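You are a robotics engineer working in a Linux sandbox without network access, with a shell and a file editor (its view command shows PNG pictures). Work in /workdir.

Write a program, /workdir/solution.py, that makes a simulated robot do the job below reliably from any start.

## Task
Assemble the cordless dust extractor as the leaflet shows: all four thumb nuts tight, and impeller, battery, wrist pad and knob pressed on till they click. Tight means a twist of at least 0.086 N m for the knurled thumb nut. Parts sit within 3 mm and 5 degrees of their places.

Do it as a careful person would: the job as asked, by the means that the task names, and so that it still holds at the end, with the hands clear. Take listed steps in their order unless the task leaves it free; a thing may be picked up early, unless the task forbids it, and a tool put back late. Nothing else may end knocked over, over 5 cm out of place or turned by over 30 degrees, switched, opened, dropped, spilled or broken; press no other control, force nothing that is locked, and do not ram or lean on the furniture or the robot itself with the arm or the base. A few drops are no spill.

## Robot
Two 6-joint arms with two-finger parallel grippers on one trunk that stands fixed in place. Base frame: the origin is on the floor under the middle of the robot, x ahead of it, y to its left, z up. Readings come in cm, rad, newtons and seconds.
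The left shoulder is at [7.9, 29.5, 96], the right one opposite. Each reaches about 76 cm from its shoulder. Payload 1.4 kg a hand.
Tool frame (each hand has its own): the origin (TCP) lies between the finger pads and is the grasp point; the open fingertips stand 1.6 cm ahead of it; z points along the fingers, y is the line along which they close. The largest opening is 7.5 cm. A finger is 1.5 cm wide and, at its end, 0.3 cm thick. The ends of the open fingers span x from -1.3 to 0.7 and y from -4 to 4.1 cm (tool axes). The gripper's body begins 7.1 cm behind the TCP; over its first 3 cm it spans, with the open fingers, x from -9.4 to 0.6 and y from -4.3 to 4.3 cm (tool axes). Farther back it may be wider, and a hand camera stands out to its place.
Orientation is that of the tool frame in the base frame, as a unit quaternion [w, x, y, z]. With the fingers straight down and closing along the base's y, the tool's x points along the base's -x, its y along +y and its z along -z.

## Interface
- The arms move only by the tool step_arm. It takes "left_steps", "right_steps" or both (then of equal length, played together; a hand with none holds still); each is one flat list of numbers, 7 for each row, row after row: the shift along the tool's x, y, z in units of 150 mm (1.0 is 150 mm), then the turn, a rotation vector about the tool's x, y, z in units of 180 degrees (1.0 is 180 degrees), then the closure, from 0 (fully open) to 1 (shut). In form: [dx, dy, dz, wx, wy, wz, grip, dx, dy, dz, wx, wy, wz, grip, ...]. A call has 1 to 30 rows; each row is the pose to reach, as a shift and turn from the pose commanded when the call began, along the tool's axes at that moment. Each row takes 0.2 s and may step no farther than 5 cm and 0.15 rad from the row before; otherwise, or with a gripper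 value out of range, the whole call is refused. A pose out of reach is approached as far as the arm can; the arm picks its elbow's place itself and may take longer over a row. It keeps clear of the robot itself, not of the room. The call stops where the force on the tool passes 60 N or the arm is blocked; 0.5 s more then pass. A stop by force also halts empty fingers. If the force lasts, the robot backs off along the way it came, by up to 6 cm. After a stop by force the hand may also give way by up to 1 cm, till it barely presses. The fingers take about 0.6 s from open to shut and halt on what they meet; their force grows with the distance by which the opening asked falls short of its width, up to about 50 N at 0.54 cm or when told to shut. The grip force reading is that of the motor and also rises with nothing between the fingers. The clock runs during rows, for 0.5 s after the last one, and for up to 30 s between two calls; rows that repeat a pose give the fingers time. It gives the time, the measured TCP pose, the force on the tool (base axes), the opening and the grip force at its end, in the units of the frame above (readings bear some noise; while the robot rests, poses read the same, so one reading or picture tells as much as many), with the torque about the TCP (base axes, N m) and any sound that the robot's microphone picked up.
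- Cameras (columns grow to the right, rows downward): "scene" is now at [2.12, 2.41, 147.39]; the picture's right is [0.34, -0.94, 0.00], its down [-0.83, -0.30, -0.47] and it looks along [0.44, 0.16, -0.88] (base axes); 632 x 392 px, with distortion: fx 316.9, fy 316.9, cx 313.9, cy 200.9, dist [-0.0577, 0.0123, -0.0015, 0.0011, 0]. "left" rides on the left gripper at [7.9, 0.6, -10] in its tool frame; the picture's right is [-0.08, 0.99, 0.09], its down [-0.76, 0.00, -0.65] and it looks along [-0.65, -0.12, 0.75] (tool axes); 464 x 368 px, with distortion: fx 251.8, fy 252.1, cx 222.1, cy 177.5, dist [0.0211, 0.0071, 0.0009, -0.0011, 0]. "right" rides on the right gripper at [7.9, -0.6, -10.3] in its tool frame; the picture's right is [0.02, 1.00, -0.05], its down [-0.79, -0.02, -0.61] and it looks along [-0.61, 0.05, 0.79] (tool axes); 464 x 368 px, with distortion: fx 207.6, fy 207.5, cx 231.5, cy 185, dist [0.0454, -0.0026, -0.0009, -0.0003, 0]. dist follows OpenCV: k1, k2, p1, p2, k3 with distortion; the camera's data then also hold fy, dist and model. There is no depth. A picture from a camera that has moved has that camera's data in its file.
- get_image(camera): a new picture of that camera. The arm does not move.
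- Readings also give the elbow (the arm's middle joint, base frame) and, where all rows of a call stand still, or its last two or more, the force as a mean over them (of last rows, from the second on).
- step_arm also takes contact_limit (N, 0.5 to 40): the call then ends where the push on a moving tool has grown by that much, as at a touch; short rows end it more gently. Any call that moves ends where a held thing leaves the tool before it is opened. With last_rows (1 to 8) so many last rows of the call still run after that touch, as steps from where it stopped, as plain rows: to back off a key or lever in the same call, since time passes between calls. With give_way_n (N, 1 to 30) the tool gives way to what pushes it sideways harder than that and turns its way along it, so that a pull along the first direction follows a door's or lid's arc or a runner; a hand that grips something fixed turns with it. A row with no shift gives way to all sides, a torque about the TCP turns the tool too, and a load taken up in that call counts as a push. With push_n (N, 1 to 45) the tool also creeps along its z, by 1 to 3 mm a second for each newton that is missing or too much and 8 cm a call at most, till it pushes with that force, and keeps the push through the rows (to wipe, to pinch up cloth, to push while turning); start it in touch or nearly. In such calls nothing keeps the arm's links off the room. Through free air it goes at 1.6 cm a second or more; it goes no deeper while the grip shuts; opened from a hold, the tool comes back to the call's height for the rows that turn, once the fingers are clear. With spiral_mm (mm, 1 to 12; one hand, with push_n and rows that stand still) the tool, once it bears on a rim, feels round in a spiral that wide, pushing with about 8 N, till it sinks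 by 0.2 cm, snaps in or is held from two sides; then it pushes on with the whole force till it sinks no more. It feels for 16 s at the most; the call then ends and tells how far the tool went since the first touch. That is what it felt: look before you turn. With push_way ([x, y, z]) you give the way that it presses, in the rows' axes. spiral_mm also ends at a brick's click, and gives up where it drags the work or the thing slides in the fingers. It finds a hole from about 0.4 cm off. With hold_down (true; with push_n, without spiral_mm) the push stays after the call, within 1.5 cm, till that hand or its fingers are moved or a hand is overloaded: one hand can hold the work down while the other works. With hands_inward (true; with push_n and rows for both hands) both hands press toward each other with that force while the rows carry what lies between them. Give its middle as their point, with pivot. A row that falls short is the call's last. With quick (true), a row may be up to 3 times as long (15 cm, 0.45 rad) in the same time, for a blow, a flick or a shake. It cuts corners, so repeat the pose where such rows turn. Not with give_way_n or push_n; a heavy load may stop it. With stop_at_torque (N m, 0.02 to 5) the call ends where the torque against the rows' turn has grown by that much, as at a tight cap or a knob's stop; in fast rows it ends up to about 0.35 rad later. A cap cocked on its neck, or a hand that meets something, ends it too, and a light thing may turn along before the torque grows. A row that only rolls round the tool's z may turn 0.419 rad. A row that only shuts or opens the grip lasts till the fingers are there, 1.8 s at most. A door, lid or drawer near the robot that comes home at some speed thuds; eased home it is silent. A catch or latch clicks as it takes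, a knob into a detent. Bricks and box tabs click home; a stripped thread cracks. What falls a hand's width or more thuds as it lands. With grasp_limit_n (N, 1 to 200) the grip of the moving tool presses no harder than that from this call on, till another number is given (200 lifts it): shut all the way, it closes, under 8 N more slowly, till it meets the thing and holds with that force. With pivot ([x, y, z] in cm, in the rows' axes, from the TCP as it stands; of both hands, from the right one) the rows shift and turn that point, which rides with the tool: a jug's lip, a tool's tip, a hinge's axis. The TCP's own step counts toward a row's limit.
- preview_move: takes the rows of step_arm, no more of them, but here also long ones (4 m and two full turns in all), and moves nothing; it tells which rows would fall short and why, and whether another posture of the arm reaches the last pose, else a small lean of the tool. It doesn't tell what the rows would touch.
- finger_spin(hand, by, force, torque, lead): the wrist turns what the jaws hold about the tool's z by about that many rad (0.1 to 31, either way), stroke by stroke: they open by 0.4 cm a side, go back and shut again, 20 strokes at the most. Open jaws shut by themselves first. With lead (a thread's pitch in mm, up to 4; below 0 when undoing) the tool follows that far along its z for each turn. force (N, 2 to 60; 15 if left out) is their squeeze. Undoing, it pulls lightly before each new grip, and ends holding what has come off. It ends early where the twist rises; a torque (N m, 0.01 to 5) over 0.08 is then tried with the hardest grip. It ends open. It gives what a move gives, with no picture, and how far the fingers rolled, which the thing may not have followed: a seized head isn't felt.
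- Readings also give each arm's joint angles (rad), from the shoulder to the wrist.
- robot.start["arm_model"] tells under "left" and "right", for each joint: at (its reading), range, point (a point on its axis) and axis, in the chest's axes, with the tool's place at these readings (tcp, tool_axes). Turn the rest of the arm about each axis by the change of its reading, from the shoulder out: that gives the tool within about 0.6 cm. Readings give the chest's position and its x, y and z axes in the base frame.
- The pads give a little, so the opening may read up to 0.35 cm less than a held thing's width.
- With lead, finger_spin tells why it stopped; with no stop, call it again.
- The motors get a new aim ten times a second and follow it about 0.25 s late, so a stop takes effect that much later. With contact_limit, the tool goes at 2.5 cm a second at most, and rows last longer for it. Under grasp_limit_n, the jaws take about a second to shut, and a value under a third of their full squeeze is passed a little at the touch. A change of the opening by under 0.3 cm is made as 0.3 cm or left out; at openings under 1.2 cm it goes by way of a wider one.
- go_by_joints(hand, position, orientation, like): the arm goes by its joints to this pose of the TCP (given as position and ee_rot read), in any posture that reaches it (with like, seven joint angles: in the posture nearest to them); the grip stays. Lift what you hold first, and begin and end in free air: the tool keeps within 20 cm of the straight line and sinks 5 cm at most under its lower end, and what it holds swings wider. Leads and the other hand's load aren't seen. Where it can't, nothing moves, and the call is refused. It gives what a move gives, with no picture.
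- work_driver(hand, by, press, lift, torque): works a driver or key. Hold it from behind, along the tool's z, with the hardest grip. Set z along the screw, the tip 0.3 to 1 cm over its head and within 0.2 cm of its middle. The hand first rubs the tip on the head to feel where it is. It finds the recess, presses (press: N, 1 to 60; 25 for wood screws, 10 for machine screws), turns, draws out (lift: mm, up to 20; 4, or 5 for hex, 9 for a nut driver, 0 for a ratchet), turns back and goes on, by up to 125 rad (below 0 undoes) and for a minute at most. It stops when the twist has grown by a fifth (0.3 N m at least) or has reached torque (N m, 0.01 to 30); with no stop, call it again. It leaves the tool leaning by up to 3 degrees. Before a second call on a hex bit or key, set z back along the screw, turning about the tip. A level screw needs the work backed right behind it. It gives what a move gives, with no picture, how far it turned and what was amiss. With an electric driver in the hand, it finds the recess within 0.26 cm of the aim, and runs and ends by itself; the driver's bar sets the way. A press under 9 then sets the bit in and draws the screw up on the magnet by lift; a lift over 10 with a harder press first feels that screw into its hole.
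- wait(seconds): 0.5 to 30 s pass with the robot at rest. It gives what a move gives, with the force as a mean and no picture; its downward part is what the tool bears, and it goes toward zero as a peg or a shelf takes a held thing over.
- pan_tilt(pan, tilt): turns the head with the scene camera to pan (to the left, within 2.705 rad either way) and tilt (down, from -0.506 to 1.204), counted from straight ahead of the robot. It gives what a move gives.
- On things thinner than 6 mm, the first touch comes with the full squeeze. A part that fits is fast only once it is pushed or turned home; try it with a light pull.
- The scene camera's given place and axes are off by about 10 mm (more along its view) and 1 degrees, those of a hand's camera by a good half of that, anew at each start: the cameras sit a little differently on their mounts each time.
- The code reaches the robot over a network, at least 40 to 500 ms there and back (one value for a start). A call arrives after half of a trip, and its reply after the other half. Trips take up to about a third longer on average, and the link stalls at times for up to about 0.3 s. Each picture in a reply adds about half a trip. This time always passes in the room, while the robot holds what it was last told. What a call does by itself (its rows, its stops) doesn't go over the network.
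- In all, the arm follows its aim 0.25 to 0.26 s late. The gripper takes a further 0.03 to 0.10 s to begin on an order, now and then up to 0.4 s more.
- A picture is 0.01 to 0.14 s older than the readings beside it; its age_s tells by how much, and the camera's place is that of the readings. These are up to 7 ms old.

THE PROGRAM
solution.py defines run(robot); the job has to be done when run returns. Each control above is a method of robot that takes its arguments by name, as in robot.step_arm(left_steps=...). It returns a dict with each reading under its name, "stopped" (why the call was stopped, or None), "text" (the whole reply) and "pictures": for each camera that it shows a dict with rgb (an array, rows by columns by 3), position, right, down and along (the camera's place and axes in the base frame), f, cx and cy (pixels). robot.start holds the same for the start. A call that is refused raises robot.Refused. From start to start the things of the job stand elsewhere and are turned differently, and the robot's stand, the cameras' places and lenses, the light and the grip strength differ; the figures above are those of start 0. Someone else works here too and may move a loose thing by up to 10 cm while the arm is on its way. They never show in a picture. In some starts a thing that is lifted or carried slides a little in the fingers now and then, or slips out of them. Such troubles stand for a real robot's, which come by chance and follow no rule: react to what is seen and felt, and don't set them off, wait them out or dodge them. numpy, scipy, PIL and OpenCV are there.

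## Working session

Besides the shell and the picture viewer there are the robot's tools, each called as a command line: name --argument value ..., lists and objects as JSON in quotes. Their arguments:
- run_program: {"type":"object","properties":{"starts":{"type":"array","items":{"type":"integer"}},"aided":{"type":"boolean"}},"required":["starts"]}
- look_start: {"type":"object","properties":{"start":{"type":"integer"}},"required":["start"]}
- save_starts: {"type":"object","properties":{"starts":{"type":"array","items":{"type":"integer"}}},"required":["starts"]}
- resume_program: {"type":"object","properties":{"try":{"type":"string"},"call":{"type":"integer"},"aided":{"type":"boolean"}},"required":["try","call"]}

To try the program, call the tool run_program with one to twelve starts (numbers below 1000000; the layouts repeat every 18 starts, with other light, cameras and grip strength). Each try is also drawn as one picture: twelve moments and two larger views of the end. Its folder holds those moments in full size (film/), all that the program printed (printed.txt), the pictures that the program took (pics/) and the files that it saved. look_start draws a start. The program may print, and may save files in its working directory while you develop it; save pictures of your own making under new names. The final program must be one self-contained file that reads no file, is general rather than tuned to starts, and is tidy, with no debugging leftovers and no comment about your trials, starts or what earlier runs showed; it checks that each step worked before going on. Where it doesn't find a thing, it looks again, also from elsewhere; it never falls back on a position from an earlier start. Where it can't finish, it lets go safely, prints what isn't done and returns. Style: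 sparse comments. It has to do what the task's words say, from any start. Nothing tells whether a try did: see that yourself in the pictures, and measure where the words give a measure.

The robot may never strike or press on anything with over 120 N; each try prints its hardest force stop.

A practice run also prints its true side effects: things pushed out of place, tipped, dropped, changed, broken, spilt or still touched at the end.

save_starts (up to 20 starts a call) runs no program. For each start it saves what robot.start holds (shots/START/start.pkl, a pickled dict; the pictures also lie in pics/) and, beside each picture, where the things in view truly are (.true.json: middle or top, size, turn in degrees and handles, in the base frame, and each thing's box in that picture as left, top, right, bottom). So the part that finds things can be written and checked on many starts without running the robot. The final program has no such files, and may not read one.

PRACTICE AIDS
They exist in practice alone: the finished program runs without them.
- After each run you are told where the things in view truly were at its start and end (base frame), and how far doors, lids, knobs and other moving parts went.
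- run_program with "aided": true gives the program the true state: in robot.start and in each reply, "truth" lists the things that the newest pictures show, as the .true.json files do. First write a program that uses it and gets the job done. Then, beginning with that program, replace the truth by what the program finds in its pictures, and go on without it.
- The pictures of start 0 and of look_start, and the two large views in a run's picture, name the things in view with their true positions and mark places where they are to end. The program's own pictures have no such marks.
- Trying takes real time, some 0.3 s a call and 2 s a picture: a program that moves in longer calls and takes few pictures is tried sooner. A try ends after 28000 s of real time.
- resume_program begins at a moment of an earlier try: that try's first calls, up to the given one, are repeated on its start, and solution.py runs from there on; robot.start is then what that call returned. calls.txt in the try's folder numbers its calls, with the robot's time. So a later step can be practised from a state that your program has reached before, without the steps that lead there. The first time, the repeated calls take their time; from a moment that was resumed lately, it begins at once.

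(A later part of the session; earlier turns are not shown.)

```bash
cd /workdir && cat src/h_hands.py
```

```text
# ---------------------------------------------------------------- picking up, moving and setting down

HANDY = np.array([34, 0])
PLAIN_SIGHT = 100
FIRM = CHASSIS, PAD, KNOB, HOOD


def too_far(chassis):
    return max(apply(chassis, (*BAY, 0))[0] - 46, apply(chassis, (*FAN, 0))[0] - 45, 0)


def burden(chassis):
    return too_far(chassis) + 25 * wrap(yaw_of(chassis) - np.pi / 2, np.pi) ** 2


def remoteness(T):
    return max(min(norm((T[:3, 3] - shoulder(side))[:2]) for side in (1, -1)) - 60, 0)


class Hands(Eyes):
    def move_chassis(self, T):
        for thing in self.things:
            if thing.seat is not None:
                thing.T = T @ thing.seat

    def lose(self, thing, point):
        self.things.remove(thing)
        self.last_seen[thing.kind] = np.r_[point[:2], self.level + 0.6]

    def assembly(self, kinds):
        """The fitted things of these kinds, and their shape on the chassis."""
        group = [t for t in self.things if t.seat is not None and t.kind in kinds]
        return group, [solid.moved(t.seat) for t in group for solid in t.kind.shape]

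    def sight_base(self, view, kinds=FIRM, slack=0.5):
        """Finds where the chassis stands, by the fitted things of these kinds."""
        level = pose(rot_z(yaw_of(self.chassis.T)), (*self.chassis.T[:2, 3], self.level))
        group, shape = self.assembly(kinds)
        others, prior = self.in_the_way(view, self.chassis.middle, *group), spread(slack, 0.05, 0.12, 3 * slack)
        if len(outline(view, shape, self.chassis.T, others)[0]) < PLAIN_SIGHT and self.active.held:
            fit = Fit(view, shape, self.chassis.T, spread(0.1, 0.05, 0.12, 0.5), others, (4, 2, 2), level)
            say("  base hidden", view.n, fit.share, fit.count, showgap(gap(fit.T, level))); dev_fit(view, CHASSIS, fit)  #dev
            self.move_chassis(fit.T if fit.share > 0.5 else self.chassis.T)
            return
        fit = Fit(view, shape, self.chassis.T, prior, others, (6, 4, 2, 2), level)
        if fit.share < 0.75:
            guesses = [level @ spin(turn * DEG) for turn in (0, -5, 5)]
            other = refine(view, shape, search(view, shape, guesses, prior, others) or fit, prior, others, level)
            fit = other if merit(other) > 1.15 * merit(fit) else fit
        say("  base", view.n, fit.share, fit.count, showgap(gap(fit.T, level))); dev_fit(view, CHASSIS, fit)  #dev
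        if fit.share < (0.35 if norm(gap(fit.T, level)[:3]) < 0.4 else 0.55) or fit.count < 25:
            raise Trouble(f"the {kinds[0].name} is not where it was")
        self.move_chassis(fit.T)

    def peek(self, arm, T, kinds):
        """Where the load would hide the chassis from the tool pose T, sights it from beside that pose."""
        shape, boxes = self.assembly(kinds)[1], self.obstacles(arm)

        def shown(tool):
            q = arm.cal.joints(tool, 0.03)
            if q is None or tool is not T and self.clearance(arm, q, arm.width, boxes) < 1:
                return 0
            view = arm.foresee(q)
            return len(outline(view, shape, self.chassis.T, [view.fingers, (arm.held.kind.shape, tool @ arm.held.grip)])[0])

        if shown(T) < 1.5 * PLAIN_SIGHT:
            beside = max((T, *(shift(*aside) @ T for radius in (6, 10) for aside in ring(radius, 1, n=8))), key=shown)
            say("PEEK", shown(T), shown(beside))  #dev
            self.travel(arm, beside)
            view = self.look(arm)
            self.sight_held(view, arm.held)
            self.sight_base(view, kinds)

    def sight_loose(self, view, thing):
        kind, others = thing.kind, self.in_the_way(view, thing.middle, thing)
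        prior = spread(1, 0.03, 0.1, 5 if 0.3 < tilt_of(thing.T) < 2.8 else 0.1) if kind.small else spread(1, 0.4, 4, 6)
        fit = search(view, kind.shape, [thing.T], prior, others, 18, 2, (5, 3, 2))
        if fit and fit.share < 0.7 and not kind.small:
            guesses = [thing.T @ spin(turn * DEG) for turn in range(-14, 15, 7)]
            fit = max(fit, search(view, kind.shape, guesses, prior, others, 45, 5) or fit, key=merit)
        if fit and not kind.small:
            fit = refine(view, kind.shape, fit, prior, others)
        say("  loose", view.n, kind.name, fit and (round(float(fit.share), 2), int(fit.count), showgap(gap(fit.T, thing.T)))); dev_fit(view, kind, fit)  #dev
        if not fit or fit.share < 0.55:
            self.lose(thing, thing.middle)
            raise Trouble(f"the {kind.name} is not where it was")
        if kind.small:
            thing.T = min(perched(kind, fit.T, fit.eye, packed(self.boxes(thing)), 0.2), default=fit.T,
                          key=lambda T: off_line(T[:3, 3], thing.eye, thing.T[:3, 3]) + 0.2 * abs(T[2, 3] - thing.T[2, 3]))
            return
        doubt, rest = min(((gap(T, fit.T) @ spread(9, 0.25, 1.3, 90) @ gap(T, fit.T), T)
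                           for T in resting(kind, fit.T, fit.eye, self.board.T, 0.5)), key=lambda pair: pair[0])
        thing.T = Fit(view, kind.shape, rest, spread(1, 0.02, 0.3, 5), others, (4, 2, 2)).T if doubt < 9 else fit.T
        say("    rest", doubt, showgap(gap(thing.T, rest)))  #dev

    def sight_held(self, view, thing):
        """Finds how the thing sits in the fingers."""
        kind, T, others = thing.kind, view.tool @ thing.grip, [view.fingers]
        prior = spread(0.5, 0.01, 0.2, 0.1) if kind.small else spread(0.5, 0.04, 1, 2)
        fit = Fit(view, kind.shape, T, prior, others, (6, 4, 2, 2))
        if fit.share < (0.7 if kind.small else 0.85):
            prior = spread(0.5, 0.05, 6, 0.1) if kind.small else spread(0.5, 0.4, 5, 5)
            guesses = [view.tool @ nudge(thing.grip, np.r_[0, 0, 0, 0, turn * DEG, 0]) for turn in (0, -8, 8)]
            other = max(fit, search(view, kind.shape, guesses, prior, others, 20) or fit, key=merit)
            other = other if kind.small else refine(view, kind.shape, other, prior, others, T)
            fit = other if other.share > fit.share + (0.15 if kind.small else 0.05) else fit
        say("  held", view.n, kind.name, fit.share, fit.count, showgap(gap(inv(view.tool) @ fit.T, thing.grip))); dev_fit(view, kind, fit)  #dev
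        if fit.share < (0.28 if norm(gap(fit.T, T)[:3]) < 0.15 else 0.45):
            raise Trouble(f"the {kind.name} has shifted in the fingers")
        thing.T, thing.grip = fit.T, inv(view.tool) @ fit.T

    def line_up(self, arm, sight, point, tolerance):
        """Hovers so that a dip lands a tool point as at the pose that sight gives; gives that pose."""
        spare = 0.0
        for attempt in range(9):
            goal = sight()
            miss, height = arm.landing(goal, point)[0], arm.height(goal, point)
            askew = abs(miss[3:]).max() > (1.5 + 0.2 * attempt) * DEG
            say("  line_up", showgap(miss), "height", height, "elbow", arm.q[2])  #dev
            if (0.25 if arm.held else -0.2) < height < 1.4 and norm(miss[:2]) < tolerance * (1.3 + 0.25 * attempt) and not askew:
                return goal
            spare += 0.2 * (height < 0.25)
            if not 0.25 < height < 1.4 or norm(miss[:2]) > 0.6 or askew:
                arm.hover(goal, point, spare)
            arm.trim(goal, point, tolerance)
        raise Trouble("the hand does not come to rest over its aim")

    def holds(self, thing, T, rise=None, ways=None, skip=None):
        """The least strain and its tool pose on a thing at T, by (arm, pitch, hold): to take it, or to put it there from rise."""
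        kind, options = thing.kind, {}
        boxes = {arm: self.obstacles(arm, thing, skip) for arm in self.arms}
        if ways is None:
            ways = itertools.product(self.arms, PITCHES, [hold for hold in kind.holds if not hold.lift])
        for arm, pitch, hold in ways:
            least, outward = np.inf, (T[:3, 3] - shoulder(arm.side)) * [1, 1, 0] @ T[:3, :3]
            opening = hold.letting_go if rise else hold.opening
            for tool in sorted(kind.turns @ hold.pose(kind.floor, pitch), key=lambda tool: tool[:3, 0] @ outward):
                strain = self.strain(arm, T @ tool, opening, boxes[arm], rise or kind.headroom, limit=least)
                if strain < least:
                    slant = (pitch / DEG - 10) ** 2 / 1200 + bool(rise) * max(abs(pitch / DEG - 5) - 25, 0) / 3
                    least, options[arm, pitch, hold] = strain, (strain + hold.cost + slant, tool)
        return options

    def any_holds(self, thing, skip=None):
        return self.holds(thing, thing.T, None, itertools.product(self.arms, PITCHES, thing.kind.holds), skip)

    @staticmethod
    def carry(takes, puts):
        """The easiest (strain, arm, hold, tool pose) that suits both ends of a carry."""
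        return min(((takes[key][0] + puts[key][0], key[0], key[2], takes[key][1]) for key in takes if key in puts),
                   key=lambda plan: plan[0], default=(np.inf, None, None, None))

    def grasp(self, arm, thing, hold, tool, sight):
        """Shuts the fingers on a thing whose pose sight mends from a view; tool is their pose on it."""
        kind, thing.hold = thing.kind, hold
        say("PICK", kind.name, arm.hand, show(thing.T), "pitch", np.arccos(-(thing.T @ tool)[2, 2]) / DEG, hold.cost); DEV["tag"] = "pick " + kind.name  #dev
        self.travel(arm, above(thing.T @ tool, kind.headroom), hold.opening)
        looks = itertools.count()

        def aim():
            before = thing.T
            sight(self.look(arm))
            if not kind.small and thing.seat is None:
                thing.T = nudge(before, gap(thing.T, before) / max(next(looks), 1))
            q = arm.cal.joints(thing.T @ tool)
            if q is None or self.clearance(arm, q, hold.opening, self.obstacles(arm, thing), True) < -0.1:
                raise Trouble(f"the {kind.name} needs another hold")
            return thing.T @ tool

        goal = self.line_up(arm, aim, TIPS, 0.05 + (0.04 if kind.small else 0.07) * hold.slack)
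        grounded = not kind.floor + hold.lift
        arm.dip(goal, TIPS, 3 * grounded)
        say("  dipped", showgap(gap(arm.tool, goal)))  #dev
        landed = arm.tool
        if grounded:
            thing.T = slide_to(thing.T, thing.T[2, 3] + landed[2, 3] - goal[2, 3], (landed @ arm.cal.mount)[:3, 3])
        arm.grip(0, kind.squeeze)
        say("  gripped", arm.width, arm.reply[arm.hand + "_grasp_force"], showgap(gap(arm.tool, landed)))  #dev
        if not thing.fills(arm.width):
            raise Trouble(f"the fingers missed the {kind.name}")
        thing.grip = inv(landed) @ thing.T
        thing.grip[1, 3] -= (thing.grip @ tool)[1, 3]

    def pick(self, arm, thing, hold, tool):
        self.grasp(arm, thing, hold, tool, lambda view: self.sight_loose(view, thing))
        arm.held = thing
        arm.rise(thing.kind.headroom)

    @staticmethod
    def release(arm, rise):
        thing = arm.held
        thing.T = arm.tool @ thing.grip
        arm.grip(thing.hold.letting_go)
        arm.held = thing.grip = None
        arm.rise(rise)

    def turned_to_suit(self, arm, T, rise):
        """Of the poses that are alike to T for the held thing, the turn that is easiest on the arm."""
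        thing, boxes = arm.held, self.obstacles(arm)
        strains = [self.strain(arm, T @ turn @ inv(thing.grip), thing.hold.letting_go, boxes, rise, 0.4) for turn in thing.kind.turns]
        if min(strains) == np.inf:
            raise Trouble(f"the {thing.kind.name} cannot be put there as it is held")
        return thing.kind.turns[np.argmin(strains)]

    def set_down(self, arm, goal):
        """Lands the tool at goal and lets go."""
        rise = arm.held.kind.headroom
        say("SET DOWN", arm.held.kind.name, show(goal @ arm.held.grip)); DEV["tag"] = "set down"  #dev
        self.travel(arm, shift(z=rise) @ goal)
        arm.glide(shift(z=0.8) @ goal, pace=1.0)
        arm.dip(goal, TIPS, 3)
        self.release(arm, rise)

    def spots(self, thing):
        """Free places on the board for a thing, from the robot's front outward."""
        kind = thing.kind
        radius = norm(np.subtract(kind.size[:2], kind.size[3])) + kind.size[3]
        points = apply(self.board.T, lattice((-12, 11, 24), (-36, 36, 73), (BOARD.size[2], BOARD.size[2], 1)))
        lane = shift(x=-too_far(self.chassis.T)) @ self.chassis.T, CHASSIS.size
        room = box_distances(packed([*self.boxes(thing)[2:], lane]), points + 0.2 * UP).min(0) - radius
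        spots = []
        for point in sorted(points[room > (1.8 if kind.small else 0.8)], key=lambda p: norm(p[:2] - HANDY)):
            if len(spots) < 10 and all(norm(point - spot) > 5.5 for spot in spots):
                spots.append(point)
        return spots

    def put_aside(self, arm):
        thing = arm.held
        for spot, yaw in itertools.product(sorted(self.spots(thing), key=lambda p: norm(p - thing.middle)), (0, 1, 2)):
            with contextlib.suppress(Trouble):
                T = pose(rot_z(yaw_of(thing.T) + yaw), spot)
                goal = T @ self.turned_to_suit(arm, T, thing.kind.headroom) @ inv(thing.grip)
                break
        else:
            raise Trouble(f"there is no free place for the {thing.kind.name}")
        self.set_down(arm, goal)

    def relay(self, thing, puts, limit=np.inf):
        """Moves a thing to a free place, if it can be to one from which it can be taken as one of puts asks.
        Does nothing, and gives False, unless the strain of that is under limit."""
        kind, takes, plans = thing.kind, self.any_holds(thing), []
        takes = dict(sorted(takes.items(), key=lambda item: item[1][0])[:12])
        for spot, yaw in itertools.product(self.spots(thing) if takes else (), np.arange(0, 360 / kind.fold, 30) * DEG):
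            T = pose(rot_z(yaw), spot)
            strain, *plan = self.carry(takes, self.holds(thing, T, ways=takes))
            if strain < np.inf:
                otherwise = 80 + norm(spot[:2] - HANDY) if norm(spot - thing.middle) > 8 else np.inf
                onward = min(self.carry(self.holds(thing, T, ways=puts), puts)[0], otherwise)
                plans += [(strain / 2 + onward, *plan, T)] * bool(onward < limit)
        if plans:
            _, arm, hold, tool, T = min(plans, key=lambda plan: plan[0])
            self.pick(arm, thing, hold, tool)
            self.set_down(arm, T @ self.turned_to_suit(arm, T, kind.headroom) @ inv(thing.grip))
        return bool(plans)

    def hindrances(self, thing):
        """The loose neighbours that keep the fingers from a thing."""
        near = [t for t in self.things if t is not thing and t.seat is None and norm(t.middle - thing.middle) < 18]
        return (t for t in near if self.any_holds(thing, t))

    def stand_up(self, thing):
        """Rights a small part: the fingers take it leaning one way and set it down leaning the other.
        One that lies too awkwardly for that is first moved out."""
        kind, tilt = thing.kind, tilt_of(thing.T)
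        foot, top = foot_of(kind, thing.T), np.arctan2(thing.T[1, 2], thing.T[0, 2])
        yaws = np.arange(24) * np.pi / 12
        # Each way of facing the part, with how far its top is then tipped forward.
        facings = [(yaw, s * np.pi) for yaw in yaws[::2] for s in (1, -1)] if tilt > 3 else [(top, tilt), (top + np.pi, -tilt)]
        facings += [(yaw, -lean) for yaw, lean in facings if kind is DAMPER]
        anyhow = [dataclasses.replace(hold, width=1.15 * hold.width, give=0.7) for hold in kind.holds if hold.lift]
        spots, boxes = [tuple(spot) for spot in self.spots(thing)], {arm: self.obstacles(arm, thing) for arm in self.arms}

        def at(hold, point, yaw, pitch):
            return pose(rot_z(yaw), point) @ hold.pose(0, pitch)

        @functools.cache
        def strain(arm, hold, *where):
            return self.strain(arm, at(hold, *where), hold.opening, boxes[arm], kind.headroom) + hold.cost

        def plans(holds, ways):
            for arm, hold, (facing, lean), before, after in itertools.product(self.arms, holds, ways, PITCHES, PITCHES):
                left, first = lean + before - after, strain(arm, hold, tuple(foot), facing, before)
                upright = abs(left) < 21 * DEG
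                if first == np.inf or not upright and abs(abs(left) - np.pi / 2) > 21 * DEG:
                    continue
                for spot, yaw in itertools.product(spots, yaws[::2]):
                    cost = first + strain(arm, hold, spot, yaw, after) + 6 * abs(wrap(left, np.pi / 2)) + abs(before) + abs(after)
                    if cost < np.inf and not upright:
                        cost += 20 + strain(arm, kind.holds[1], spot, yaw, -np.sign(left) * PITCHES[-1] * (holds is not anyhow))
                    if cost < np.inf:
                        yield cost, arm, hold, (foot, facing, before), (spot, yaw, after)

        found = list(plans(kind.holds[1:4:2], facings)) or list(plans(anyhow, [(yaw, np.pi / 2) for yaw in yaws]))
        if not found:
            raise Trouble(f"the tipped {kind.name} cannot be got at")
        cost, arm, hold, source, target = min(found, key=lambda plan: plan[0])
        say("STAND UP", cost, tilt / DEG, np.array([*source[1:], *target[1:]]) / DEG)  #dev
        self.pick(arm, thing, hold, inv(thing.T) @ at(hold, *source))
        self.set_down(arm, at(hold, *target))
        self.lose(thing, thing.middle)

    def pulls(self, body, handles, skip):
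        """Each short, free pull of the chassis or of a loose part: how much it helps, the handle, and the way."""
        hx, hy, _, corner = body.kind.size
        rim = np.vstack([oblong(hx, hy, 0.5, corner=corner), lattice((-hx, hx, 2), (1 - hy, hy - 1, 19), (0.5, 0.5, 1)),
                         lattice((1 - hx, hx - 1, 13), (-hy, hy, 2), (0.5, 0.5, 1))])
        load, ill = ([t for t in self.things if t.seat is not None], burden) if body is self.chassis else ([body], remoteness)
        boxes = packed(self.boxes(skip, *load)[2:])
        needed = np.minimum(box_distances(boxes, apply(body.T, rim)).min(1) - 0.2, np.where(boxes[1][:, 0] > 0.3, 2, 0.5))

        def overhang(T):
            return max(0.5, (abs(apply(inv(self.board.T) @ T, rim)[:, :2]) - BOARD.size[:2]).max())

        yield 0, None, None
        for handle, bearing in itertools.product(handles, np.arange(-45, 46, 15) * DEG):
            T, way = flat(body.T), rot_z(bearing) @ [-1, 0, 0]
            for length in range(1, 7):
                point = apply(T, (*handle.seat[:2, 3], 0))
                lever = point - T[:3, 3]
                T = shift(*point + way) @ spin(np.cross(lever, way)[2] / (hy * hy + lever @ lever)) @ shift(*-point) @ T
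                if overhang(T) > overhang(body.T) or (box_distances(boxes, apply(T, rim)).min(1) < np.maximum(needed, 0.3)).any():
                    break
                yield ill(body.T) - ill(T) - 0.1 * length, handle, way * length

    def best_pull(self, body, handles, skip=None):
        return max(self.pulls(body, handles, skip), key=lambda pull: pull[0])

    def rake(self, thing):
        """Draws a flat part nearer with the shut fingertips on top of it; False if that cannot help."""
        hx, hy, top, _ = thing.kind.boxes[0][1]
        seats = [shift(*at) for at in lattice((1.4 - hx, hx - 1.4, 4), (1.4 - hy, hy - 1.4, 4), (top, top, 1))]
        spots = sorted((Thing(SPOT, thing.T @ seat, seat=seat) for seat in seats), key=lambda spot: spot.T[0, 3])[:5]
        takes = {spot: self.holds(spot, spot.T) for spot in spots}
        gain, spot, way = self.best_pull(thing, filter(takes.get, spots))
        if gain < 1:
            return False
        strain, arm, hold, tool = self.carry(takes[spot], takes[spot])
        say("RAKE", round(strain), spot.seat[:2, 3], way[:2], hold.lean, round(remoteness(thing.T), 1)); DEV["tag"] = "rake"  #dev
        self.travel(arm, above(spot.T @ tool, SPOT.headroom), hold.opening)
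        self.sight_loose(self.look(arm), thing)
        goal = thing.T @ spot.seat @ tool
        arm.glide(shift(z=0.8) @ goal, pace=1.0)
        arm.dip(goal, TIPS, 4)
        say("  raking", showgap(gap(arm.tool, goal)), arm.q)  #dev
        arm.follow(arm.line(shift(*way) @ arm.tool, 0.3), extra=arm.bearing(2 * unit(way) - 5 * UP, TIPS))
        say("  raked", showgap(gap(arm.tool, goal)), self.look(arm) and truth_of(thing.kind.name))  #dev
        arm.rise(SPOT.headroom)
        thing.T = shift(*way) @ thing.T
        self.take_stock()
        return True

    def drag(self, handle, way):
        """Pulls the chassis by a handle, bit by bit, as long as that helps; False if the handle cannot be got at."""
        def sight(view):
            self.sight_base(view, (*FIRM, FRAME), 1.5)
            handle.T = self.chassis.T @ handle.seat

        handle.T = self.chassis.T @ handle.seat
        takes, start = self.holds(handle, handle.T), self.chassis.T
        self.move_chassis(shift(*way) @ start)
        _, arm, hold, tool = self.carry(takes, self.holds(handle, self.chassis.T @ handle.seat, ways=takes))
        self.move_chassis(start)
        if arm is None:
            return False
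        self.grasp(arm, handle, hold, tool, sight)
        first, handle.grip = arm.tool, None
        for _ in range(7):
            gain, _, way = self.best_pull(self.chassis, [handle])
            if gain < 0.7:
                break
            before = arm.tool
            T = shift(*(gap(before, first)[:3] + unit(way) * min(norm(way), 2.5))[:2]) @ first
            if arm.cal.joints(T, 0.1) is None:
                break
            arm.follow(arm.line(T, 0.4), extra=arm.bearing(3 * unit(way), TIPS))
            self.move_chassis(shift(*gap(arm.tool, before)[:2]) @ self.chassis.T)
            sight(self.look(arm))
            say("DRAG", handle.seat[:2, 3], way, show(self.chassis.T), showgap(gap(arm.tool, T)))  #dev
        arm.relax()
        arm.grip(hold.opening)
        arm.rise(handle.kind.headroom)
        sight(self.look(arm))
        return True

    def draw_near(self):
        """Slides the chassis toward the robot, by a stud or the impeller's hub, as far as that helps and the way is free."""
        handles = self.assembly([IMPELLER])[0] or [Thing(STUD, None, seat=shift(*at)) for at in STUDS]
        for _ in range(4):
            gain, handle, way = self.best_pull(self.chassis, handles)
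            if gain > 2.5:
                if not self.drag(handle, way):
                    return
                continue
            if handles[0].kind is STUD or too_far(self.chassis.T) <= 4.5:
                return
            blocking = [t for t in self.things if t.seat is None and self.best_pull(self.chassis, handles, t)[0] > 3]
            if not blocking or not self.relay(blocking[0], {}):
                return
```

```bash
cd /workdir && cat src/i_job.py src/z_main.py
```

```text
# ---------------------------------------------------------------- the job

@dataclasses.dataclass
class Step:
    """A part comes down from rise above its seat, meets its guide at entry, and is in it once lower than inside.
    It is lined up by the fitted things of the kinds in base. plug is 1 for a square part that goes into
    its guide, and -1 for one that goes over it; a snug one is brought in over a corner from the start."""
    kind: Kind
    seat: np.ndarray
    rise: float
    entry: float
    inside: float
    base: tuple = FIRM
    clicks: bool = False
    plug: int = 0
    snug: bool = False


STEPS = [*(Step(DAMPER, shift(*at, PLATE), 5.5, 4.05, 3.6) for at in STUDS),
         Step(FRAME, shift(*FAN, 2.9), 4.5, 3.05, 2.55),
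         Step(IMPELLER, shift(*FAN, 3.4), 3.5, 1.95, 1.4, (FRAME,), clicks=True),
         *(Step(NUT, shift(*STUDS[k], 5.8), 2.0, 0.15, 0.3, (*FIRM, FRAME)) for k in (0, 3, 1, 2)),
         Step(BATTERY, shift(*BAY, DECK), 3.0, 1.1, 1.3, clicks=True, plug=1),
         Step(PAD, shift(*BAY, DECK), 3.6, 1.1, 0.6, clicks=True, plug=-1, snug=True),
         Step(KNOB, shift(*SHAFT, 1.6), 2.8, 1.0, 0.65, clicks=True),
         Step(HOOD, shift(*FAN, DECK), 6.5, 0.5, 0.2, (*FIRM, FRAME), plug=-1),
         Step(FILTER, shift(*FAN, 7.4), 4.2, 2.4, 1.9, plug=1),
         Step(GRILLE, shift(*FAN, 9.3), 2.5, 0.5, 0.15, plug=1, snug=True)]
PECKS = 0.1 * np.array([(0, 0), (0, 0), (1, 0), (-1, 0), (0, 1), (0, -1), (2, 0), (-2, 0)])
CORNERS = (-1, 1), (1, 1), (-1, -1), (1, -1)
EASY = 9
NUT_TURNS, NUT_OPENING, TIGHT = 6.4, 3.2, 0.14


class Job(Hands):
    def get_ready(self):
        for arm in self.arms:
            arm.follow(arm.sweep(arm.q, arm.cal.joints(self.rest(arm.side))))
        for pan in (0, 0.25, -0.25):
            with contextlib.suppress(Trouble):
                view = self.overview(pan)
                self.find([view], CHASSIS)
            if self.things:
                break
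        else:
            raise Trouble("the chassis is not in sight")
        self.chassis = self.things[0]
        self.chassis.T, self.chassis.seat = slide_to(flat(self.chassis.T), self.level, view.T[:3, 3]), np.eye(4)
        for kind in (IMPELLER, FRAME, PAD, HOOD, FILTER, GRILLE, BATTERY):
            self.find([view], kind)
        views = []
        for arm in self.arms[::-1]:
            arm.cal.x[:3] = self.arms[1].cal.x[:3]
            views += self.calibrate(arm)
            DEV["tag"] = "survey"  #dev
            slants = [(0, -20, 0), (0, -35, 0), (0, 0, 0), (0, 15, 0), (60, -20, 0), (-60, -20, 0), (0, 30, 0), (0, 50, 0)]
            views += filter(None, (self.peer(arm, apply(self.board.T, [-10, y * arm.side, 1]), 24, slants, 1.6) for y in (4, 20, 36)))
        self.find_small(views, [DAMPER, NUT, KNOB])

    def take_stock(self):
        """Checks from the head that the large things are still where they were."""
        view = self.overview()
        whole = self.assembly((*FIRM, FRAME, IMPELLER))[1]
        for thing in [self.chassis] + [t for t in self.things if t.seat is None and t.grip is None and not t.kind.small]:
            kind = dataclasses.replace(CHASSIS, shape=whole) if thing is self.chassis else thing.kind
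            known = self.things
            self.things = [t for t in known if t is not thing and (t.seat is None or thing is not self.chassis)]
            fit = Fit(view, kind.shape, thing.T, spread(0.5, 0.05, 0.3, 3), self.in_the_way(view, thing.middle), (3, 2, 2))
            say("  stock", kind.name, fit.share, fit.count, showgap(gap(fit.T, thing.T)))  #dev
            if fit.share < 0.65:
                fit = self.find_large(view, kind, thing.T[:3, 3] + lattice((-6, 6, 2), (-6, 6, 2), (0, 0, 1)))
            self.things = known
            if fit and (norm(gap(fit.T, thing.T)[:2]) > 0.5 or abs(gap(fit.T, thing.T)[5]) > 3 * DEG):
                thing.T = fit.T
        self.move_chassis(pose(rot_z(yaw_of(self.chassis.T)), (*self.chassis.T[:2, 3], self.level)))

    def recover(self):
        """After trouble: gets the hand clear and empty, and looks at how things now lie."""
        arm = self.active
        if arm:
            self.spoiled.append(arm.bound_for)
            arm.relax()
            if arm.held and (self.clicked or not arm.held.fills(arm.width)):
                self.lose(arm.held, arm.tool[:3, 3])
                arm.held = None
            if not arm.held:
                arm.grip(min(max(arm.width + 0.8, arm.opening), 7.5))
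            if arm.tool[2, 3] < self.level + 14:
                arm.rise(5.5)
        self.take_stock()
        if arm and arm.held:
            self.put_aside(arm)

    def fetch(self, step):
        """Gives the arm once it holds the step's part as the seat needs it; None after a move that only prepares that."""
        kind = step.kind
        if self.missing(kind):
            self.seek(kind, self.last_seen.get(kind))
        if not self.loose(kind):
            raise Trouble(f"no {kind.name} is to be seen")
        if kind in (FILTER, GRILLE) and remoteness(self.loose(kind)[0].T) > 3 and self.rake(self.loose(kind)[0]):
            return None
        strays = [part for part in self.loose(kind) if (abs(apply(inv(self.chassis.T), part.middle)[:2]) < CHASSIS.size[:2]).all()]
        parts = sorted(strays or self.loose(kind), key=lambda part: (part.tries, part.kind.small and tilt_of(part.T) > 0.3))
        upright = [part for part in parts if not kind.small or tilt_of(part.T) < 0.3]
        puts = self.holds(parts[0], self.chassis.T @ step.seat, step.rise)
        if not puts:
            raise Trouble(f"the seat of the {kind.name} is out of reach")
        strain, arm, hold, tool, part = min(((*self.carry(self.holds(part, part.T, ways=puts), puts), part) for part in upright),
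                                            key=lambda plan: plan[0] + 3 * plan[4].tries, default=[np.inf] * 5)
        say("plan", strain, min(p[0] for p in puts.values()))  #dev
        part = parts[0] if strain == np.inf else part
        part.tries += 1
        if strain < np.inf:
            if strain < EASY or not self.relay(part, puts, strain - 4):
                self.pick(arm, part, hold, tool)
                return arm
        elif part not in upright:
            self.stand_up(part)
        elif not self.relay(part, puts) and not any(self.relay(thing, {}) for thing in self.hindrances(part)):
            raise Trouble(f"the {kind.name} cannot be got at")
        part.tries -= 1
        return None

    def insert(self, arm, step):
        """Brings the held part into its guide and down; gives its seat, turned to suit."""
        part = arm.held
        seat = step.seat @ self.turned_to_suit(arm, self.chassis.T @ step.seat, step.rise)
        self.peek(arm, shift(z=step.rise) @ self.chassis.T @ seat @ inv(part.grip), step.base)
        self.travel(arm, shift(z=step.rise) @ self.chassis.T @ seat @ inv(part.grip))

        def sight(slant):
            view = self.look(arm)
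            self.sight_held(view, part)
            self.sight_base(view, step.base)
            return shift(z=step.entry) @ self.chassis.T @ seat @ slant @ inv(part.grip)

        def depth():
            return arm.height(self.chassis.T @ seat @ inv(part.grip), part.grip[:3, 3])

        inward = apply(inv(self.chassis.T @ seat), shoulder(arm.side))[:2]
        corners = sorted(CORNERS, key=lambda corner: -inward @ corner)
        for attempt, offset in enumerate(PECKS):
            turn = (attempt + step.snug) % 4
            if step.plug and turn:
                self.slide_in(arm, step, seat, sight, corners[turn // 3])
            else:
                aside = rot_z(yaw_of(inv(part.grip) @ pose(FINGERS_DOWN))) @ (*offset * (not step.plug), 0)
                goal = self.line_up(arm, functools.partial(sight, shift(*aside)), part.grip[:3, 3], 0.05)
                arm.dip(goal, part.grip[:3, 3], 2)
                if step.entry < 1:
                    arm.dip(shift(z=-min(step.entry + 0.05, 0.45)) @ goal, part.grip[:3, 3], 3)
                else:
                    arm.lower(shift(z=-1) @ goal, part.grip[:3, 3])
            say("PECK", attempt, "height", depth(), showgap(gap(inv(self.chassis.T) @ arm.tool @ part.grip, seat)), dev_where(self, arm, seat))  #dev
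            if depth() < step.inside + 0.02 * attempt or self.clicked and step.clicks:
                if step.entry > 1.2:
                    arm.lower(self.chassis.T @ seat @ inv(part.grip), part.grip[:3, 3])
                return seat
            arm.undip(1.7)
        raise Trouble(f"the {part.kind.name} does not go into its place")

    def slide_in(self, arm, step, seat, sight, corner):
        """Dips one corner of a square part beside its guide, slides it up against the guide, and levels the part."""
        part = arm.held
        aside = -0.2 * step.plug * np.r_[corner, 0]
        tilt = pose(rot(0.2 * np.cross(UP, np.r_[np.divide(corner, part.kind.size[:2]), 0])))
        goal = self.line_up(arm, functools.partial(sight, shift(*aside + 0.2 * UP) @ tilt), part.grip[:3, 3], 0.06)
        point, push = part.grip[:3, 3], (self.chassis.T @ seat)[:3, :3] @ unit(-aside)
        arm.dip(shift(z=-0.2) @ goal, point, 2)
        for T, force in ((shift(*-aside / 2 - 0.1 * UP) @ tilt, 3), (shift(z=-0.3), 2), (shift(z=-min(step.entry, 1)), 0)):
            say("  slide", showgap(gap(inv(self.chassis.T @ seat) @ arm.tool @ part.grip, shift(z=step.entry))), aside)  #dev
            tool = shift(z=step.entry) @ self.chassis.T @ seat @ T @ inv(part.grip)
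            arm.follow(arm.line(tool, 0.25), extra=arm.bearing(force * push - (3 - force / 2) * UP, point))

    def press(self, arm, point, lowest):
        """Bears down ever harder, easing off in between, till something clicks or the tool point sinks too far."""
        aim, push = arm.aim, arm.bearing(-UP, point)
        with contextlib.suppress(Trouble):
            for force in (20, 33, 44, 54):
                if self.clicked or apply(arm.tool, point)[2] < lowest:
                    break
                ramp = [*range(0, force - 5, 5), force - 4, force - 2]
                arm.play([aim + newtons * push for newtons in (*ramp[1:], force, *ramp[::-1])])
                say("  press", force, apply(arm.tool, point)[2] - lowest, [0, 0, force], (self.look(arm), [true_rel(k, s.seat) for s in STEPS for k in [s.kind.name] if k in DEV["tag"]])[1] if DEV["truth"] and force > 40 else "")  #dev
            arm.relax()

    def press_with_tips(self, part):
        takes = self.holds(part, part.T)
        _, arm, _, tool = self.carry(takes, takes)
        if arm is None:
            raise Trouble(f"the {part.kind.name} cannot be got at")
        tool = shift(z=part.kind.size[2] - part.kind.floor) @ tool
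        say("TIPS", arm.hand, np.arccos(-tool[2, 2]) / DEG)  #dev

        def sight():
            self.sight_base(self.look(arm))
            return shift(z=1) @ part.T @ tool

        self.travel(arm, shift(z=3) @ part.T @ tool, 0.7 if part.kind.small else 0.3)
        self.line_up(arm, sight, TIPS, 0.1)
        arm.lower(part.T @ tool, TIPS)
        self.press(arm, TIPS, apply(part.T @ tool, TIPS)[2] - 0.8)
        arm.rise(3.5)
        if not self.clicked:
            raise Trouble(f"the {part.kind.name} did not click")

    def seen_in_seat(self, part, view):
        kind = part.kind
        prior = spread(0.5, 0.02, 0.3, 0.1) if kind.small else spread(0.5, 0.05, 2, 4)
        with contextlib.suppress(Trouble):
            self.sight_base(view)
        others = self.in_the_way(view, part.middle, part)
        fit = search(view, kind.shape, [part.T], prior, others, 10, 2, (4, 3, 2))
        if fit and not kind.small:
            fit = refine(view, kind.shape, fit, prior, others, part.T)
        say("CONFIRM", view.n, kind.name, fit and (round(float(fit.share), 2), int(fit.count), round(float(off_line(part.middle, fit.eye, Thing(kind, fit.T).middle)), 2), round(float(norm(gap(fit.T, part.T)[3:5]) / DEG), 1)), true_rel(kind.name, part.seat)); dev_fit(view, kind, fit)  #dev
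        return bool(fit and fit.share > 0.55 and fit.count > 25 and norm(gap(fit.T, part.T)[3:5]) < 3 * DEG
                    and off_line(part.middle, fit.eye, Thing(kind, fit.T).middle) < 0.28)

    def sits(self, part, arm=None):
        """Checks by eye that a part sits in its seat, first with the arm that let go of it; else counts it as loose or lost."""
        views = [self.look(arm)] if arm else []
        if views and self.seen_in_seat(part, views[0]):
            return True
        more = self.glance(part.middle)
        if any(self.seen_in_seat(part, view) for view in more):
            return True
        fit = None if part.kind.small else max(filter(None, (self.askew(part, view) for view in views + more)), key=merit, default=None)
        say("  askew", fit and (fit.share, fit.count, showgap(gap(fit.T, part.T))))  #dev
        if fit and fit.share > 0.7 and fit.count > 60:
            part.seat, part.T, part.eye = None, fit.T, fit.eye
        else:
            self.lose(part, part.middle)
        return False

    def askew(self, part, view):
        """The best fit of a large part that lies tilted or too high on its seat."""
        shape, prior, others = part.kind.shape, spread(1.5, 1, 10, 10), self.in_the_way(view, part.middle, part)
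        guesses = [nudge(part.T, np.r_[0, 0, lift, x, y, 0]) for lift, x, y in lattice((0.5, 2.5, 3), (-0.2, 0.2, 3), (-0.2, 0.2, 3))]
        fit = search(view, shape, guesses, prior, others, 25, 6)
        return fit and refine(view, shape, fit, prior, others)

    def fit(self, arm, step):
        part = arm.held
        DEV["tag"] = "put " + part.kind.name  #dev
        seat = self.insert(arm, step)
        with contextlib.suppress(Trouble):
            if step.clicks and not self.clicked:
                arm.play([arm.aim] * 3, 0, grasp_limit_n=200.0)
                self.press(arm, part.grip[:3, 3], (self.chassis.T @ seat)[2, 3] - 0.6)
            if part.kind is NUT:
                self.start_nut(arm, (self.chassis.T @ seat)[:3, 3])
        self.release(arm, max(step.entry + 1, part.kind.headroom))
        part.seat, part.T = seat, self.chassis.T @ seat
        return part

    def place(self, step):
        """Gives the step's part once it is in its seat. One that was lost over its seat may be in it already."""
        part = next((t for t in self.things if t.kind is step.kind and t.seat is not None
                     and norm(gap(t.seat, step.seat)[:2]) < 1), None)
        if not part and norm((self.last_seen.get(step.kind, np.inf) - (self.chassis.T @ step.seat)[:3, 3])[:2]) < 7:
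            if self.missing(step.kind):
                self.things.append(Thing(step.kind, self.chassis.T @ step.seat, seat=step.seat))
                part = self.things[-1] if self.sits(self.things[-1]) else None
        if not part:
            arm = next(filter(None, (self.fetch(step) for _ in range(5))), None)
            if arm is None:
                raise Trouble(f"the {step.kind.name} cannot be brought to its place")
            part = self.fit(arm, step)
        try:
            if step.clicks and not self.clicked:
                self.press_with_tips(part)
        finally:
            seated = self.sits(part, self.active)
        if not seated:
            raise Trouble(f"the {step.kind.name} does not sit in its place")
        return part

    def start_nut(self, arm, axis):
        """Gives the nut its first turn, in the grip that brought it."""
        boxes, path = self.obstacles(arm), []
        for angle in np.arange(1, 17) * 0.12:
            q = arm.cal.joints(shift(*axis) @ spin(-angle) @ shift(*-axis) @ arm.tool, 0.05)
            if q is None or self.clearance(arm, q, NUT_OPENING, boxes, True) < 0.2:
                break
            path.append(q)
        if path:
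            arm.follow(path + path[-1:], extra=arm.bearing(-2 * UP, TIPS))
        arm.held.turned = 0.12 * len(path)
        say("  started", arm.held.turned, arm.twist)  #dev

    def stroke_plan(self, nut):
        """The arm and pitch that can turn a nut through the widest angle, and the yaws where a stroke begins and ends."""
        axis, plans = nut.T[:3, 3], []
        for arm, pitch in itertools.product(self.arms, PITCHES):
            boxes, yaws = self.obstacles(arm, nut), heading(arm.side, axis) + np.linspace(1.8, -1.8, 37)
            strains = [self.strain(arm, grip_pose(axis, yaw, pitch), NUT_OPENING, boxes, 2) for yaw in yaws]
            for first, last in itertools.combinations(range(len(yaws)), 2):
                if last - first <= 24:
                    cost = np.mean(strains[first:last + 1]) + abs(pitch - 0.2) * 3 + 40 * max(pitch - 0.4, 0) + (arm is not self.active)
                    plans.append((cost + 120 / (last - first), arm, pitch, yaws[first], yaws[last]))
        cost, *plan = min(plans, key=lambda plan: plan[0])
        if cost == np.inf:
            raise Trouble("a thumb nut cannot be got at")
        return plan

    def tighten(self, nut):
        """Runs a nut down with a grip light enough to slip, then twists it with a firm one till it is tight."""
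        arm, pitch, begin, end = self.stroke_plan(nut)
        nut.hold = NUT.holds[0]
        say("TIGHTEN", arm.hand, pitch / DEG, begin - end); DEV["tag"] = "tighten"  #dev

        def at(yaw):
            return grip_pose(nut.T[:3, 3], yaw, pitch)

        def swing(a, b, push=0.0, pace=0.125):
            n = int(abs(b - a) / pace) + 1
            path = [arm.cal.joints(at(a + (b - a) * k / n)) for k in (*range(1, n), n - 0.4, n - 0.1, n)]
            if any(q is None for q in path):
                raise Trouble("the nut has moved out of reach")
            arm.follow(path, extra=arm.bearing(-push * UP, TIPS))

        def sight():
            self.sight_base(self.look(arm), (*FIRM, FRAME))
            return at(begin)

        def pinch(squeeze):
            arm.grip(0, squeeze)
            if not nut.fills(arm.width):
                raise Trouble("the fingers missed a thumb nut")

        def twist():
            """The twist read along a few short, firm strokes."""
            yaw, readings = begin, []
            pinch(40)
            while yaw > max(end + 0.1, begin - 0.7) and sum(r > nut.drag + TIGHT for r in readings) < 2:
                swing(yaw, yaw - 0.15, 8, 0.05)
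                yaw -= 0.15
                readings.append(arm.twist)
                if arm.twist > nut.drag + 1.6 * TIGHT:
                    readings.append(arm.twist)
            arm.grip(NUT_OPENING)
            swing(yaw, begin)
            nut.turned += begin - yaw
            sight()
            say("  TWIST", nut.turned / 2 / np.pi, readings, true_rel("nut", nut.seat))  #dev
            return readings

        self.travel(arm, shift(z=2) @ at(begin), NUT_OPENING)
        arm.glide(sight(), pace=1.0)
        if nut.turned < 3:
            nut.drag = np.clip(np.median(twist()), 0.03, 0.15)
        due = NUT_TURNS * 2 * np.pi
        for count in itertools.count(1):
            if nut.turned > due:
                if sum(r > nut.drag + TIGHT for r in twist()) >= 2:
                    nut.seat, nut.T = nut.seat @ shift(z=-0.4), nut.T @ shift(z=-0.4)
                    arm.rise(2.5)
                    return
                due = nut.turned + 2
            if nut.turned > 2 * NUT_TURNS * 2 * np.pi:
                nut.turned /= 2
                raise Trouble("a thumb nut does not come tight")
            pinch(12)
            swing(begin, end, 2)
            nut.turned += begin - end
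            say("  stroke", nut.turned / 2 / np.pi, arm.twist, arm.width, showgap(gap(arm.tool, at(end))))  #dev
            if not nut.fills(arm.width):
                raise Trouble("the fingers slipped off a thumb nut")
            arm.grip(NUT_OPENING)
            swing(end, begin)
            if count % 3 == 0 or nut.turned > due - 5:
                sight()

    def persist(self, action, *args):
        """Tries an action again after each trouble, up to a limit."""
        for attempt in itertools.count():
            try:
                if attempt:
                    self.recover()
                return action(*args)
            except (Trouble, self.robot.Refused):
                say("TROUBLE", sys.exc_info()[1])  #dev
                if attempt >= DEV.get("patience", 6): raise  #dev
                if attempt == 6:
                    raise

    def do(self, step):
        self.sounds.clear()
        self.spoiled.clear()
        if step.kind in (DAMPER, FRAME, NUT, BATTERY):
            self.persist(self.draw_near)
        part = self.persist(self.place, step)
        if step.kind is NUT and DEV.get("loose nuts"): return  #dev
        if step.kind is NUT:
            self.persist(self.tighten, part)

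def run(robot):
    job, left = Job(robot), list(STEPS)
    try:
        job.get_ready()
        while left:
            job.do(left[0])
            left.pop(0)
    except (Trouble, robot.Refused) as trouble:
        print(f"Stopped: {trouble}. Not done: {', '.join(step.kind.name for step in left)}.")
        with contextlib.suppress(Trouble, robot.Refused):
            job.recover()
    with contextlib.suppress(Trouble, robot.Refused):
        job.park()
```

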